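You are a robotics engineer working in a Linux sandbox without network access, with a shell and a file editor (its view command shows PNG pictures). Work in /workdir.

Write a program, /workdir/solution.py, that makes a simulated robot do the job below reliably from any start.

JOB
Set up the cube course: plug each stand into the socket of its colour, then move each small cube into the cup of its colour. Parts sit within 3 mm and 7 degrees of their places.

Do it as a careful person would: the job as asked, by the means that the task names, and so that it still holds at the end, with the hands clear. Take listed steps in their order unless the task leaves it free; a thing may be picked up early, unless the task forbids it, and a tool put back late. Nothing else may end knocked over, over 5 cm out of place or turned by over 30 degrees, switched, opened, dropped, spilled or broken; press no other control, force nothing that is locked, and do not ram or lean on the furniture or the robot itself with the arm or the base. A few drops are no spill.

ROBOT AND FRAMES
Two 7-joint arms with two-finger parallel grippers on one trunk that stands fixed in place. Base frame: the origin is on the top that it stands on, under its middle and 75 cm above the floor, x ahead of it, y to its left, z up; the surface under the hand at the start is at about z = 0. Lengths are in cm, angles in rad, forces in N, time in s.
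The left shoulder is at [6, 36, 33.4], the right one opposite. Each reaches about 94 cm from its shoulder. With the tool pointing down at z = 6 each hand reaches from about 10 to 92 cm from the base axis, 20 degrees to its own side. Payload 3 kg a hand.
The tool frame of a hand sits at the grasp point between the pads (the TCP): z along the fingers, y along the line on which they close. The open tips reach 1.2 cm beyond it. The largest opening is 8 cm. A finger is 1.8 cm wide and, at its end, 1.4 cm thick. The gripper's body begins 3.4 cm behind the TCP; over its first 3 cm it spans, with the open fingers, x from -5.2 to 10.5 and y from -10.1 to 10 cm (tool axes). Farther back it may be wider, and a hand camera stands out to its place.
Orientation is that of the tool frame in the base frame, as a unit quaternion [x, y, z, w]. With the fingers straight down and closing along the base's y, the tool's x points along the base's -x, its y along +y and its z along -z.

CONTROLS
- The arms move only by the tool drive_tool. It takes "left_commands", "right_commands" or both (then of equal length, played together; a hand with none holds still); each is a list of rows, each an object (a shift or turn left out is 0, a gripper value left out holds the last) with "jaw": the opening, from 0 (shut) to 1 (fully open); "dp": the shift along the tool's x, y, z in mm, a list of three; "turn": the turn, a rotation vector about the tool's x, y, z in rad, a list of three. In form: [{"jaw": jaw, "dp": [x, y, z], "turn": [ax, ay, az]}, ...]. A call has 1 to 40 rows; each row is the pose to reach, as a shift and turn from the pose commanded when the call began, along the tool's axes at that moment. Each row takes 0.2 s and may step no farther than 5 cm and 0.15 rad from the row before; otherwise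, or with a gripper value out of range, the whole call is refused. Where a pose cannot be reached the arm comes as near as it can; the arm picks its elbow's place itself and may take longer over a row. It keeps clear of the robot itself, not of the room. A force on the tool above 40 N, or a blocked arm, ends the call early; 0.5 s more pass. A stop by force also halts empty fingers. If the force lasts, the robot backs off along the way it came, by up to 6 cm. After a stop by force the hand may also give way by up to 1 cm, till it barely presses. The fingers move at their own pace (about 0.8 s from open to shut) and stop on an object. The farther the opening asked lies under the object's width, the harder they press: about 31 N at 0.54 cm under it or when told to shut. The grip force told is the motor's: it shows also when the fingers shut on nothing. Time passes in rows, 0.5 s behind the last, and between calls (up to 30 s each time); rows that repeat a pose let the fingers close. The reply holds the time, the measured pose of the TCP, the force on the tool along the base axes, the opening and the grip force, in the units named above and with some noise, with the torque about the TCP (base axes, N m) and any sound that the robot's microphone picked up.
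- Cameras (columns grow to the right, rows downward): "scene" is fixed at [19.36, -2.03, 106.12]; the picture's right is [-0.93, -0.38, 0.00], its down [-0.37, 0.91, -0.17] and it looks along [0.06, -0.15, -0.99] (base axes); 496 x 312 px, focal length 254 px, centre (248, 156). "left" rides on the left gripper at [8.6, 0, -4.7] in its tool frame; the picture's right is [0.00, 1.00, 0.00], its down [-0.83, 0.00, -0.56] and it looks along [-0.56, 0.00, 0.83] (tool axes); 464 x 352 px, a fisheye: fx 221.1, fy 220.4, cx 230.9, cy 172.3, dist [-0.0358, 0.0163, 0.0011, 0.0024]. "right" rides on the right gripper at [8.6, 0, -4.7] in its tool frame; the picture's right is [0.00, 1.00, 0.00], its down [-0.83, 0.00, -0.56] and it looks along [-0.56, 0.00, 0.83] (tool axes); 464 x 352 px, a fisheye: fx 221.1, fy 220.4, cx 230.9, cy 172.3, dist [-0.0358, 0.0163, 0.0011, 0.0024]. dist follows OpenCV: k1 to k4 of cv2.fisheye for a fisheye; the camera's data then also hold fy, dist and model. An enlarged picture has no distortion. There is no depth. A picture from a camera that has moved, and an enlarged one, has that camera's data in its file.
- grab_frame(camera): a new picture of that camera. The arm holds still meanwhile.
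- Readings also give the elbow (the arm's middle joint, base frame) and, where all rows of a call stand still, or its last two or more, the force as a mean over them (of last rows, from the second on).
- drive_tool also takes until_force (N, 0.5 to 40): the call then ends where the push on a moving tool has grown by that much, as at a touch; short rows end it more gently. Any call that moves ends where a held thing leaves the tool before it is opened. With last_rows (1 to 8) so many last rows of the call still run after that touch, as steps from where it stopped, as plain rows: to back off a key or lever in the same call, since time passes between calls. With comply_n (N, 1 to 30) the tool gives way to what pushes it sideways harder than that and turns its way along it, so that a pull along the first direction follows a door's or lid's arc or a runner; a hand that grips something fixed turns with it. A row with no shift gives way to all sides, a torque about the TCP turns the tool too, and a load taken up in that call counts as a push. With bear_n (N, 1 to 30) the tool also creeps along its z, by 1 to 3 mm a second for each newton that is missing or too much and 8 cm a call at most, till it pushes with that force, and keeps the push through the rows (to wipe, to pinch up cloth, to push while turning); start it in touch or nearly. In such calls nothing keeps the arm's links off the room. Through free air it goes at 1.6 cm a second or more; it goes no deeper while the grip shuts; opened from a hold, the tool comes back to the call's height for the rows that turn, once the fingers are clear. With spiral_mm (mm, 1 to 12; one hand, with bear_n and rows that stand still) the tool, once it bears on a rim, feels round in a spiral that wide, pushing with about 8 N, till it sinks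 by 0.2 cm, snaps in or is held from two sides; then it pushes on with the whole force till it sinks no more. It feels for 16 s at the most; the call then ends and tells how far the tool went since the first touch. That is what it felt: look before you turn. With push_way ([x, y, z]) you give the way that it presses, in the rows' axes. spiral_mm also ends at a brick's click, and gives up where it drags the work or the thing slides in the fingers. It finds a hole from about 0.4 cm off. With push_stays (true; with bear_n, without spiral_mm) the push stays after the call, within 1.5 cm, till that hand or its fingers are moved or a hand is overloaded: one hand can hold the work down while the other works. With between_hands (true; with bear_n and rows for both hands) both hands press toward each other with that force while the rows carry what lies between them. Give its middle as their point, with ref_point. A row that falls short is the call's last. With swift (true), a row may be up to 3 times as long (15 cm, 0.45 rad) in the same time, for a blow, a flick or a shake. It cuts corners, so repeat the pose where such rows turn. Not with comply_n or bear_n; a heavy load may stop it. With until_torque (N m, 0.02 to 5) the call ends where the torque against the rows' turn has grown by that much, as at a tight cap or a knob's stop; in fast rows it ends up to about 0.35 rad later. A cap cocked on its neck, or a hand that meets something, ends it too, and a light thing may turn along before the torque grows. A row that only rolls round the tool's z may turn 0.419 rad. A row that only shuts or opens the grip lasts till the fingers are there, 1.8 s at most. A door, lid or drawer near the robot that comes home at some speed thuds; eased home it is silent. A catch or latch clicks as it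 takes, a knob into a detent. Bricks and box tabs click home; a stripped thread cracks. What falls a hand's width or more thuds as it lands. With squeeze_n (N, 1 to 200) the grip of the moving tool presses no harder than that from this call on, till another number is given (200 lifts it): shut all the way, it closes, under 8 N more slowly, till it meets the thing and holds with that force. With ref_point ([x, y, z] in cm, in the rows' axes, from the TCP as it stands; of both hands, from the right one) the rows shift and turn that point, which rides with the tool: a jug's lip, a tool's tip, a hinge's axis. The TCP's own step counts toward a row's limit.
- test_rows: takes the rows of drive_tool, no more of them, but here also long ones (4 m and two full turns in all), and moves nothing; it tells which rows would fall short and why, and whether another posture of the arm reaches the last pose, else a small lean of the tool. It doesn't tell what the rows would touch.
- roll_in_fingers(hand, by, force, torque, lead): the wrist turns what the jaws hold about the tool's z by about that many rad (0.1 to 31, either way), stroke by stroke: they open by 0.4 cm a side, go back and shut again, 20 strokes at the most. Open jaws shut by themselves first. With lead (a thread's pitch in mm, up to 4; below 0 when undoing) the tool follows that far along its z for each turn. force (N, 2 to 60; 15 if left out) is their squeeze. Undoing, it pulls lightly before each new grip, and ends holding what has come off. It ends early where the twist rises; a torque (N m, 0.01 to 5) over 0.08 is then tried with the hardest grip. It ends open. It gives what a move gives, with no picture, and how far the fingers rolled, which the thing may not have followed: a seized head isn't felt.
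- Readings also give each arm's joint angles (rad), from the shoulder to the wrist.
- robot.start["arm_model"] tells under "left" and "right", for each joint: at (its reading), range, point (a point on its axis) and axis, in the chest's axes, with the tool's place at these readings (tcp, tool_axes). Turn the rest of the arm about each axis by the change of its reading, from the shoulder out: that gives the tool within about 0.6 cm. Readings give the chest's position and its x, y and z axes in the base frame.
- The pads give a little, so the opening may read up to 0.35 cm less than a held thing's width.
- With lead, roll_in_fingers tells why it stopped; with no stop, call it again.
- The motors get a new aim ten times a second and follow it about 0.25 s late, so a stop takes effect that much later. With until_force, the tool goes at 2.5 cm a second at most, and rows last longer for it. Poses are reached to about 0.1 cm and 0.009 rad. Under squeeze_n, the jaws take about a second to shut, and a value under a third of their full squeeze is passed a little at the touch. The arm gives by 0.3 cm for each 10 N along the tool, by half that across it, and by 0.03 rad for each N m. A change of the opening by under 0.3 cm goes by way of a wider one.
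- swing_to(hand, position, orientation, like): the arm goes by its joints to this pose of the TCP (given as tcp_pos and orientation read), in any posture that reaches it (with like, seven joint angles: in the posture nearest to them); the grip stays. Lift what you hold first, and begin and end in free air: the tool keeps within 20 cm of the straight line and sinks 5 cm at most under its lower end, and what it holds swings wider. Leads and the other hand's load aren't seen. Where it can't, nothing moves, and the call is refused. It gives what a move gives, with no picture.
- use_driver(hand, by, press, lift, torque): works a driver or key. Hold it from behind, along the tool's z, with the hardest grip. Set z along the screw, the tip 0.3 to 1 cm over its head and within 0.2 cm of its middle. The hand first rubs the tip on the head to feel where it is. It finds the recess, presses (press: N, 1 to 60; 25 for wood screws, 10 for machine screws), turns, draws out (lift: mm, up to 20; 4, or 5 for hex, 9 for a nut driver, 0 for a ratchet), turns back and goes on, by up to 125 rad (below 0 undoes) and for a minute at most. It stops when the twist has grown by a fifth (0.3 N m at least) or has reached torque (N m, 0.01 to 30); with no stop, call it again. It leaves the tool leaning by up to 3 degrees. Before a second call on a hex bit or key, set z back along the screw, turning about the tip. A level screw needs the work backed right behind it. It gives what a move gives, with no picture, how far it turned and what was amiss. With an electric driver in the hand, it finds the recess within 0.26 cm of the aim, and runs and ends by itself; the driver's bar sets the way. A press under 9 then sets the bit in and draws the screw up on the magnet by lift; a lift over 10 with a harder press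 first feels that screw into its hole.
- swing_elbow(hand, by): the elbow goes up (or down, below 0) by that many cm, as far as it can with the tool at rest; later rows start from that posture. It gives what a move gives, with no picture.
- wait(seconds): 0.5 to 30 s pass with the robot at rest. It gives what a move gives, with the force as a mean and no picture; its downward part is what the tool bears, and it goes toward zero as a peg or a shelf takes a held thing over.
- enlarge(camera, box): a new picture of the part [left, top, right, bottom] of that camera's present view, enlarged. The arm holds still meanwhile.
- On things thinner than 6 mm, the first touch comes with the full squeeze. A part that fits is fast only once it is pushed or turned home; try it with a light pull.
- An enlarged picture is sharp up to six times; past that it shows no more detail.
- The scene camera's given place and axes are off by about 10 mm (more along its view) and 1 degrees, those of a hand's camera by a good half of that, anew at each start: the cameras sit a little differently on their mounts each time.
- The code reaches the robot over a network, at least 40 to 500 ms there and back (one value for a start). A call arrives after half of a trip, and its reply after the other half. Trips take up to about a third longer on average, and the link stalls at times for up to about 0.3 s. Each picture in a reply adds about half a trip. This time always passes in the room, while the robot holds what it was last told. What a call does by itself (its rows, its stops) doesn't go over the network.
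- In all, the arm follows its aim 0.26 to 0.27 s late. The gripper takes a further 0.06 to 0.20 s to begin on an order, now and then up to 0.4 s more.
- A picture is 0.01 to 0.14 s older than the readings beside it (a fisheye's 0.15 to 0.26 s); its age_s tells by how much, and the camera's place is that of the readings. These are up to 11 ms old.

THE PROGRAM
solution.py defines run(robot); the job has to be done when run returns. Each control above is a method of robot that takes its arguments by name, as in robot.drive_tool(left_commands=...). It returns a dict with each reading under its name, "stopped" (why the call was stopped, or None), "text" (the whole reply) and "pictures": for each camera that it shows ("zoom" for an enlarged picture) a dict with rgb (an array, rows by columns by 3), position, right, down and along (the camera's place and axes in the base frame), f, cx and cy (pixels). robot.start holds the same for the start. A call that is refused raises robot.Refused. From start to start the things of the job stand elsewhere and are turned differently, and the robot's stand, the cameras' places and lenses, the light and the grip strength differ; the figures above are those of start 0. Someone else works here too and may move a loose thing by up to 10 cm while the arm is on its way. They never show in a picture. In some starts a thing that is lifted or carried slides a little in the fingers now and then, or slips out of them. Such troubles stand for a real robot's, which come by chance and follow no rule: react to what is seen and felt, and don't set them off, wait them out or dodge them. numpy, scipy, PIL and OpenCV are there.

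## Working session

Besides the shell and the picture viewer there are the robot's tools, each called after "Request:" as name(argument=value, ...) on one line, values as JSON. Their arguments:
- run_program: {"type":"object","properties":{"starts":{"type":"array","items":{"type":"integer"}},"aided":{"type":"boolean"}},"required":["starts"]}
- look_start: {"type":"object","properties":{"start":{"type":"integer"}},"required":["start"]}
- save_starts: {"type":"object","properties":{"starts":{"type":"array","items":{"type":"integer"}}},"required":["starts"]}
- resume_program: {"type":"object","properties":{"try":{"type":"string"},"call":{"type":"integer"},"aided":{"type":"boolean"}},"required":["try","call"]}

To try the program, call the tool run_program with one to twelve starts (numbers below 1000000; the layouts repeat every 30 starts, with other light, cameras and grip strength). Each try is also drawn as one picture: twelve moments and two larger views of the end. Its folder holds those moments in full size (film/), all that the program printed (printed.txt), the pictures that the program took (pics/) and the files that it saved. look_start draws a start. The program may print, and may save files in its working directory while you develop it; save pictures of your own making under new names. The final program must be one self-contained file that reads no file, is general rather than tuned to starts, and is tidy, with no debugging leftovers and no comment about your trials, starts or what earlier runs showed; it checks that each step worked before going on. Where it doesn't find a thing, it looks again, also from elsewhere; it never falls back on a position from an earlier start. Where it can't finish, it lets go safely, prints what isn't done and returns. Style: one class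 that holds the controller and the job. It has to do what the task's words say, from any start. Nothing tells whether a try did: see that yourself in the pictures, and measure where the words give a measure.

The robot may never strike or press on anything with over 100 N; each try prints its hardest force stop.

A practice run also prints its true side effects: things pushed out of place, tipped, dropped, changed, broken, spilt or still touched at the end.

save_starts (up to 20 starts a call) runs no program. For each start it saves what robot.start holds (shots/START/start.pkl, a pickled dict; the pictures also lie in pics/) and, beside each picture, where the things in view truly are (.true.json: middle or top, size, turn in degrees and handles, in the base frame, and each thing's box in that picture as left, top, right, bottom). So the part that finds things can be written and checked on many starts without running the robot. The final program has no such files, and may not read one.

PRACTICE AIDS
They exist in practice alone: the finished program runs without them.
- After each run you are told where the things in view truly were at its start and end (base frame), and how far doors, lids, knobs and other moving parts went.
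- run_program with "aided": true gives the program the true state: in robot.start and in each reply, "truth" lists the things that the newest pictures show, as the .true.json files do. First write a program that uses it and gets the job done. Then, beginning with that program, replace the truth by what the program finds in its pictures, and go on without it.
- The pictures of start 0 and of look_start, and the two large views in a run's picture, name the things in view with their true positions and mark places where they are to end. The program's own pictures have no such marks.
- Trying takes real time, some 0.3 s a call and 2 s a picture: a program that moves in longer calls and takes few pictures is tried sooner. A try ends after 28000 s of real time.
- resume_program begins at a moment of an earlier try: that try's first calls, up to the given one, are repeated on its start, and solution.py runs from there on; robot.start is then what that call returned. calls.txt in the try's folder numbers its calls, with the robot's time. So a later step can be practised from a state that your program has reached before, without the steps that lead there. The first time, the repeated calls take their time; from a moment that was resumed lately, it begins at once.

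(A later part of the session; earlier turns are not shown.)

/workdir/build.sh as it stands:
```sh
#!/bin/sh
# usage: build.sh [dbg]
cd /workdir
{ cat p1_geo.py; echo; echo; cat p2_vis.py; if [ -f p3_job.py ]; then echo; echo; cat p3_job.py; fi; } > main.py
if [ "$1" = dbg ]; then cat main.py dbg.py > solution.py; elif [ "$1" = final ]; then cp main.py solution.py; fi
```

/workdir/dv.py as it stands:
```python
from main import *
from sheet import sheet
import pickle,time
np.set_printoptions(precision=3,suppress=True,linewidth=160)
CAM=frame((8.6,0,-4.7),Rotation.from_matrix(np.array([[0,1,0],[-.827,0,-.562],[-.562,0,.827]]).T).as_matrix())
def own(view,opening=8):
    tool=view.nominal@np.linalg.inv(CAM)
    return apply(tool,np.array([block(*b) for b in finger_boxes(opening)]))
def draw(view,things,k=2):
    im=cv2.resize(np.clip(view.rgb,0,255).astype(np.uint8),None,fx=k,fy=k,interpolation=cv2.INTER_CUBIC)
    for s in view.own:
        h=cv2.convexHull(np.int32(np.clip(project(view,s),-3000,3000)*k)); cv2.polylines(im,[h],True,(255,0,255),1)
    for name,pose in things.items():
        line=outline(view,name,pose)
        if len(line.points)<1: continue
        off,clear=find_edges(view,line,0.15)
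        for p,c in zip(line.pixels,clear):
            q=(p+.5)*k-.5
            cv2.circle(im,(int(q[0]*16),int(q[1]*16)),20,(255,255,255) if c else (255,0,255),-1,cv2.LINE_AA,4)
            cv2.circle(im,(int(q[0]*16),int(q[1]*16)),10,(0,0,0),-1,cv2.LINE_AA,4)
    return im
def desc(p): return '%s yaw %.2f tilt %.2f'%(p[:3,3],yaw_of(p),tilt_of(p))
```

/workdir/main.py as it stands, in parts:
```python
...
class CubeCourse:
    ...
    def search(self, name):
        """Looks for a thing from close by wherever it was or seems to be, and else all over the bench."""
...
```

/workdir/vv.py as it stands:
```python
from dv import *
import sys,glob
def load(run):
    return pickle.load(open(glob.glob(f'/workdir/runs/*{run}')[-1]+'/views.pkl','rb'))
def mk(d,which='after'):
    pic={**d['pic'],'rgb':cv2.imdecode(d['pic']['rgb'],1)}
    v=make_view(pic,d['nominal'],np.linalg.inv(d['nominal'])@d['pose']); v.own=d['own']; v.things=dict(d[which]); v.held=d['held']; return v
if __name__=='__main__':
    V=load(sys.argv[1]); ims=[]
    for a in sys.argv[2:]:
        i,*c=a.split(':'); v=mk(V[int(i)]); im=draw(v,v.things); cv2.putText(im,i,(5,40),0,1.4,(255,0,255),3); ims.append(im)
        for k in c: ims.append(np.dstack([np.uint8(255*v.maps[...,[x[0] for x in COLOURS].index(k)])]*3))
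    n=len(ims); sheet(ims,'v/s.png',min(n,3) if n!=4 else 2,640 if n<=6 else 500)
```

```bash
cd /workdir && export OMP_NUM_THREADS=1; awk '/>search ys/{f=1} f' runs/023_start121/log.txt | cut -c1-200 | head -40; python vv.py 023_start121 6 12 13 14
```

```text
>search ys
 #50 drive t78  [ 40.2  -38.79  22.58] y40.3 t9.8 F [0.4, 1.0, 1.3] w 8.02 j3 0.04  
 #51 LOOK view12 f253
 locate ys [6, 10, 11, 12] ev 0.88 [ 40.58 -38.55   7.64] y-88.2 t0.2 2.5s
>move bs
 >choose <generator object cheapest at 
  #52 drive t80  [ 40.24 -38.82  24.  ] y40.8 t10.0 F [0.1, 0.1, 0.2] w 8.02 j3 0.07  
  #53 swing t84  [ 33.94 -83.51  36.72] y-1.3 t4.5 F [0.8, -0.5, 0.1] w 8.02 j3 -1.34  
  #54 swing t86  [41.6  -4.52 31.4 ] y-77.4 t5.2 F [-0.3, 0.1, 0.4] w 8.02 j3 0.02  
 <choose plan(left c1.9 drop0.00 grip[ 0.    0.   -0.35] pick [ 33.1  -12.26   7.91] y-82.4 t0.1 place [ 23.97 -27.44   9.25] y180.0 t0.0)
 >pick plan(left c1.9 drop0.00 grip[ 0.    0.   -0.35] pick [ 33.1  -12.26   7.91] y-82.4 t0.1 place [ 23.97 -27.44   9.25] y180.0 t0.0)
  #56 drive t89  [ 33.18 -12.26  13.96] y-82.5 t0.3 F [0.3, 0.4, -1.3] w 5.99 j3 0.12  
  #57 LOOK view13 f341
  >forget bs
  track bs LOST [ 32.46 -12.94   8.26] y3.4 t0.1 moved [-0.64 -0.67 -0.  ] 4.1 score 0.10/1.00 
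  locate bs [13] ev 0.29 [ 32.89 -13.87   7.98] y-4.3 t26.3 0.9s
 <pick False
>move bs
 >choose <generator object cheapest at 
 <choose plan(left c2.5 drop0.00 grip[ 0.12 -0.   -0.34] pick [ 32.68 -13.85   7.69] y175.7 t16.3 place [ 23.91 -27.44   9.24] y180.0 t10.0)
 >pick plan(left c2.5 drop0.00 grip[ 0.12 -0.   -0.34] pick [ 32.68 -13.85   7.69] y175.7 t16.3 place [ 23.91 -27.44   9.24] y180.0 t10.0)
  #59 drive t97  [ 32.74 -13.83  13.6 ] y175.7 t16.0 F [-0.4, 0.5, -0.6] w 5.99 j3 0.49  
  #60 LOOK view14 f311
  >forget bs
  track bs LOST [ 33.16 -13.61   7.98] y-4.6 t26.3 moved [ 0.27  0.26 -0.  ] 0.3 score 0.00/1.00 
  locate bs [14] ev 0.39 [ 36.13 -14.13   2.58] y-4.3 t78.9 1.2s
 <pick False
>move bs
 >choose <generator object cheapest at 
  #61 test: left hand would fall short: row 9, 10 (row 9: joint 2, 7 at its end (1 is at the shoulder); short by 0.6 cm and 1.03 rad; another posture of the arm reaches the last pose)
  #63 test: left hand would fall short: row 5, 6, 7, 8, 9 (row 5: joint 2, 7 at its end (1 is at the shoulder); short by 0.4 cm and 1.082 rad; another posture of the arm reaches the last pose)
  #64 test: left hand would fall short: row 5, 6 (row 5: joint 2, 7 at its end (1 is at the shoulder); short by 0.4 cm and 1.082 rad; another posture of the arm reaches the last pose)
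  #65 test: left hand would fall short: row 9, 10 (row 9: joint 2, 7 at its end (1 is at the shoulder); short by 0.7 cm and 1.047 rad; another posture of the arm reaches the last pose)
  #67 test: left hand would fall short: row 9, 10 (row 9: joint 2, 7 at its end (1 is at the shoulder); short by 0.6 cm and 1.03 rad; another posture of the arm reaches the last pose)
  #69 test: left hand would fall short: row 9, 10 (row 9: joint 2, 7 at its end (1 is at the shoulder); short by 0.6 cm and 1.047 rad; another posture of the arm reaches the last pose)
  #71 test: left hand would fall short: row 9, 10 (row 9: joint 2, 7 at its end (1 is at the shoulder); short by 0.6 cm and 0.995 rad; another posture of the arm reaches the last pose)
  #73 drive t104  [ 32.81 -13.9   23.95] y175.8 t16.0 F [-0.2, -0.6, 0.3] w 5.99 j3 0.55  
  #74 swing t108  [44.7  28.21 37.75] y-40.2 t0.7 F [-0.3, 0.3, 0.6] w 5.99 j3 0.00  
  #75 swing t111  [ 49.64 -40.38  31.12] y34.3 t0.4 F [-0.8, -0.1, 0.6] w 8.02 j3 -0.01  
 <choose plan(right c12.2 drop0.00 grip[ 0.96 -0.    0.61] pick [ 35.42 -14.08   3.46] y175.7 t18.9 place [ 23.97 -26.43   9.07] y90.0 t60.0)
```

View /workdir/v/s.png

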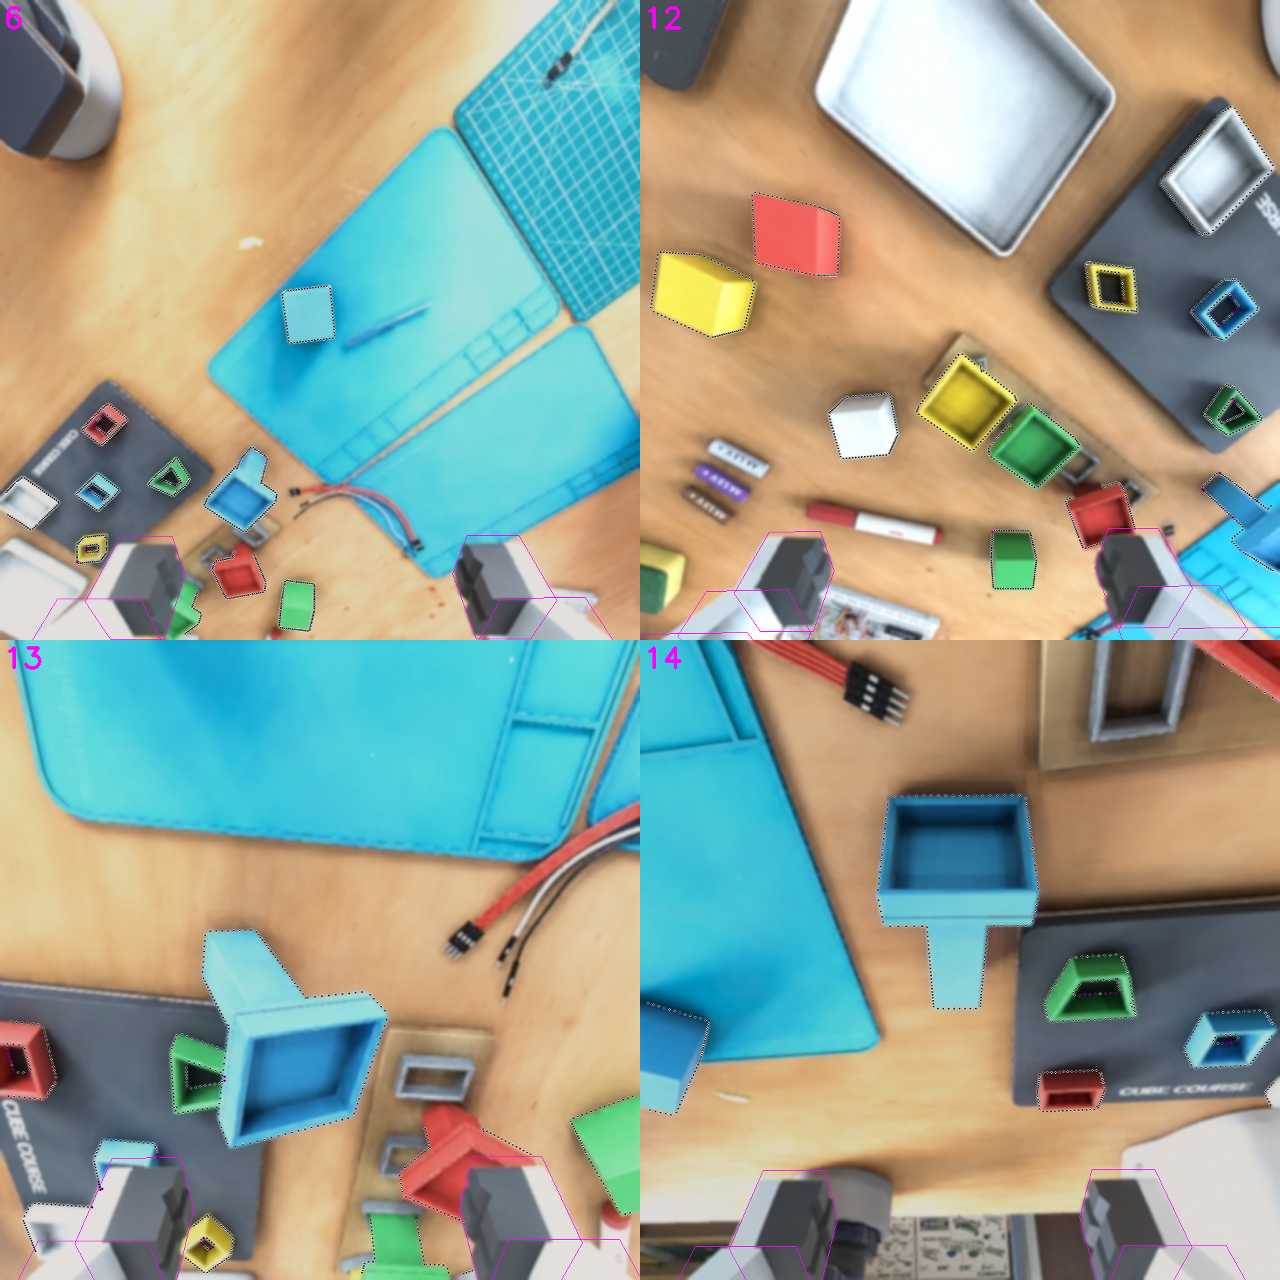

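```bash
cd /workdir && for r in 126 129; do echo == $r; grep -B7 "<lower False" runs/023_start$r/log.txt | grep -v "test:\|LOOK\|hover_over" | cut -c1-200; done; echo; grep -A60 ">move wc" runs/023_start129/log.txt | grep -A9 ">lower" | tail -11 | cut -c1-200
```

```text
== 126
  >lower [ 23.98 -22.53   9.33] y-90.0 t0.4 1.40 0.00
   #76 drive t140  [ 24.15 -22.4   12.58] y-89.8 t0.2 F [1.0, 0.4, -0.8] w 4.67 j3 0.12  
   #77 drive t142 {'until_force': 5} [ 24.04 -22.45  11.14] y-90.3 t0.5 F [-0.5, 0.4, -0.1] w 4.67 j3 0.12  
   #78 drive t143 {'until_force': 6} [ 23.96 -22.5   11.02] y-89.8 t0.7 F [-0.1, 0.2, 0.4] w 4.67 j3 0.13  
   #79 drive t144 {'until_force': 6} [ 23.98 -22.5   11.12] y-89.8 t0.5 F [0.2, 0.2, -0.1] w 4.67 j3 0.12  
   #80 drive t146 {'until_force': 6} [ 24.01 -22.61  11.18] y-90.3 t0.5 F [-0.2, 0.3, -0.3] w 4.67 j3 0.12  
   #81 drive t147 {'until_force': 12} [ 23.96 -22.63  10.44] y-90.2 t0.5 F [0.2, 0.1, 0.2] w 4.67 j3 0.12 STOP stopped in row 1 (left hand): the force on the tool changed by as much as was asked; the 
  <lower False
--
  grip [-0.08 -0.04 -0.21] change [-0.06 -0.04  0.06] [-0.15 -0.26 -0.37] score 0.95/0.85 [ 0.72 -0.72] | base [-0.   -0.01 -0.01] 0.04 score 0.80/0.61
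  >lower [ 28.49 -30.14   8.22] y179.8 t0.6 1.40 0.00
   #107 drive t190  [ 28.55 -30.16  11.17] y179.5 t0.7 F [0.5, 0.0, 0.3] w 4.69 j3 0.44  
   #108 drive t192 {'until_force': 5} [ 28.45 -30.14  10.12] y179.5 t0.7 F [0.3, -0.4, 0.0] w 4.69 j3 0.43  
   #109 drive t194 {'until_force': 12} [ 28.43 -30.2    9.27] y180.0 t0.4 F [-1.0, 0.8, 0.8] w 4.69 j3 0.43 STOP stopped in row 1 (left hand): the force on the tool changed by as much as was asked; th
  <lower False
--
  grip [-1.39 -0.04  0.36] change [ 0.   -0.04 -0.  ] [ 0.09 -0.22  0.27] score 0.91/0.77  | base [-0.07  0.01  0.  ] 0.25 score 0.77/0.37
  >lower [ 20.89 -30.11   6.59] y-179.9 t0.1 1.00 0.80
   #179 drive t324  [ 20.93 -29.98   8.39] y179.9 t0.2 F [-0.1, -0.2, 0.8] w 3.93 j3 0.47  
   #180 drive t326 {'until_force': 5} [ 20.92 -30.09   7.24] y179.9 t0.2 F [0.2, -0.3, -0.3] w 3.93 j3 0.46  
   #181 drive t327 {'until_force': 3} [ 20.97 -30.17   6.56] y-179.5 t0.4 F [-0.2, -0.3, -0.5] w 3.93 j3 0.45 STOP stopped in row 2 (left hand): the force on the tool changed by as much as was asked; 
  <lower False
--
  >lower [ 20.93 -30.14   6.61] y-179.8 t0.1 1.00 0.80
   #186 drive t332  [ 21.08 -29.88   8.38] y180.0 t0.1 F [0.8, -0.5, 0.2] w 3.93 j3 0.48  
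   #187 drive t334 {'until_force': 5} [ 20.92 -30.24   7.41] y-179.8 t0.1 F [0.1, 0.0, 0.0] w 3.93 j3 0.47  
   #188 drive t335 {'until_force': 6} [ 20.92 -30.26   7.23] y-179.7 t0.1 F [-0.2, 0.5, 0.5] w 3.93 j3 0.47  
   #189 drive t337 {'until_force': 6} [ 20.92 -30.26   7.24] y-179.7 t0.1 F [-0.6, -1.0, 0.3] w 3.93 j3 0.47  
   #190 drive t338 {'until_force': 6} [ 20.92 -30.12   7.23] y179.8 t0.4 F [-0.5, -0.4, -0.2] w 3.93 j3 0.46  
   #191 drive t339 {'until_force': 3} [ 20.96 -30.11   6.57] y-179.7 t0.1 F [0.1, 0.2, 0.3] w 3.93 j3 0.46 STOP stopped in row 2 (left hand): the force on the tool changed by as much as was asked; the
  <lower False
== 129
  >lower [ 20.86 -30.1    6.57] y179.8 t0.2 1.00 0.80
   #166 drive t280  [ 20.82 -30.19   8.43] y179.7 t0.3 F [0.3, 0.5, -0.5] w 3.9 j3 0.46  
   #167 drive t282 {'until_force': 5} [ 20.9  -30.06   7.33] y179.7 t0.5 F [-0.1, 0.4, -0.1] w 3.9 j3 0.45  
   #168 drive t283 {'until_force': 6} [ 20.91 -30.12   7.16] y-179.8 t0.2 F [0.5, 0.3, 0.3] w 3.9 j3 0.45  
   #169 drive t284 {'until_force': 6} [ 20.93 -30.13   7.27] y179.8 t0.5 F [0.3, -0.1, 0.2] w 3.9 j3 0.45  
   #170 drive t285 {'until_force': 6} [ 20.78 -30.09   7.21] y179.8 t0.3 F [0.3, 0.8, 0.3] w 3.9 j3 0.45  
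   #171 drive t286 {'until_force': 3} [ 20.78 -30.11   6.7 ] y179.7 t0.5 F [0.3, 0.1, 0.1] w 3.9 j3 0.45 STOP stopped in row 2 (left hand): the force on the tool changed by as much as was asked; the c
  <lower False
--
  grip [-1.36 -0.    0.32] change [-0.02  0.   -0.  ] [0.01 0.29 0.04] score 0.93/0.76  | base [-0.05 -0.04  0.  ] 0.30 score 0.76/0.35
  >lower [ 20.9  -30.12   6.57] y179.8 t0.1 1.00 0.80
   #176 drive t291  [ 20.92 -30.12   8.41] y-179.7 t0.4 F [-0.2, 0.1, -0.2] w 3.9 j3 0.47  
   #177 drive t292 {'until_force': 5} [ 20.9  -30.12   7.18] y179.7 t0.4 F [0.8, 0.7, 0.6] w 3.9 j3 0.46  
   #178 drive t294 {'until_force': 3} [ 20.9  -30.03   6.56] y179.8 t0.5 F [-0.2, -1.0, -1.1] w 3.9 j3 0.45 STOP stopped in row 2 (left hand): the force on the tool changed by as much as was asked; th
  <lower False

--
  >lower [ 20.95 -30.02   6.56] y179.8 t0.1 1.00 0.80
   #183 drive t298  [ 20.94 -30.13   8.33] y179.4 t0.3 F [0.2, 0.5, -0.1] w 3.9 j3 0.48  
   #184 drive t300 {'until_force': 5} [ 20.91 -30.     7.19] y179.9 t0.5 F [0.6, -0.1, 0.1] w 3.9 j3 0.46  
   #185 drive t301 {'until_force': 3} [ 20.96 -30.07   6.5 ] y179.9 t0.4 F [-0.6, -0.7, 0.0] w 3.9 j3 0.46  
  >release [ 19.51 -30.1    5.45] y-0.4 t0.0
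   #186 drive t302  [ 20.96 -30.07   6.51] y179.9 t0.4 F [0.1, -0.1, 0.2] w 4.5 j3 0.46  
   #187 drive t303  [ 20.97 -30.1   12.57] y179.9 t0.4 F [-0.6, -0.8, -0.4] w 4.5 j3 0.52  
   #188 LOOK view36 f332
   track wc  [ 19.66 -30.07   5.51] y0.0 t0.1 moved [0.15 0.02 0.04] 0.4 score 0.90/0.61 
>move rc
```

```bash
cd /workdir && python - <<'PY'
import glob,re,numpy as np
for f in sorted(glob.glob('runs/023*/log.txt')):
    out=[];cur=''
    for l in open(f):
        t=l.strip()
        if t.startswith('>move'): cur=t.split()[1]
        m=re.search(r'F \[(.*?)\]',t)
        if m:
            F=np.array(eval(m.group(1)))
            if np.linalg.norm(F)>6: out.append('%s%s'%(cur,F.round(0)))
    print(f.split('/')[1],' '.join(out))
PY
grep -E "^ *(>move|grip|END cp)" runs/023_start138/log.txt | sed 's/grip.*| base/base/' | cut -c1-100
```

```text
023_start121 gs[-2.  4.  7.] gc[-1.  1.  8.]
023_start122 gs[-1.  1.  6.] gc[-1.  1.  6.]
023_start126 bs[-0.  2.  7.] rc[-1. -0.  8.]
023_start128 gc[-1. -1.  7.]
023_start129 
023_start131 rs[1. 1. 6.] rc[-1.  0.  7.] bc[-1.  2.  6.]
023_start133 bs[1. 2. 9.]
023_start138 bs[-1.  2.  6.] ys[-3.  4.  8.] yc[-2. -0.  7.]
023_start140 ys[-2.  4.  7.] gc[-2. -1.  6.]
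023_start142 gs[-2.  2.  8.] wc[-1.  1.  6.] bc[-1.  1.  6.]
023_start143 bs[-1.  3.  5.]
023_start147 bs[-1.  1.  6.] gc[-1.  0.  6.] bc[-1.  1.  7.]
>move bs
  base [-0.02 -0.03  0.  ] 0.00 score 0.88/0.86
>move ys
  base [ 0.02 -0.01 -0.  ] 0.05 score 0.74/0.60
>move gs
  base [ 0.01 -0.08  0.  ] 0.18 score 0.93/0.60
>move rs
  base [ 0.05 -0.1  -0.  ] 0.02 score 0.91/0.37
>move wc
   base [0. 0. 0.] 0.00 score 0.00/0.00
>move wc
  base [ 0.08 -0.11  0.  ] 0.45 score 0.86/0.34
>move rc
  base [ 0.19 -0.14 -0.  ] 0.19 score 0.88/0.54
>move rc
>move gc
  base [ 0.15 -0.18 -0.  ] 0.12 score 0.96/0.54
>move yc
  base [ 0.11 -0.18  0.  ] 0.35 score 0.97/0.49
>move yc
>move bc
  base [ 0.13 -0.1   0.  ] 0.06 score 0.86/0.59
END cp [ 24.01 -22.47   0.02] y-0.2 t0.0
```

```bash
cd /workdir && ./build.sh final && cmp solution.py main_v4.py && grep -c "^class " solution.py && grep -n "open(\|pickle\|truth\|print(" solution.py
```

```text
1
1419:            print(f"Setback: {setback}.")
1443:            print(f"Not done: {label(name)} is not in its place.")
```

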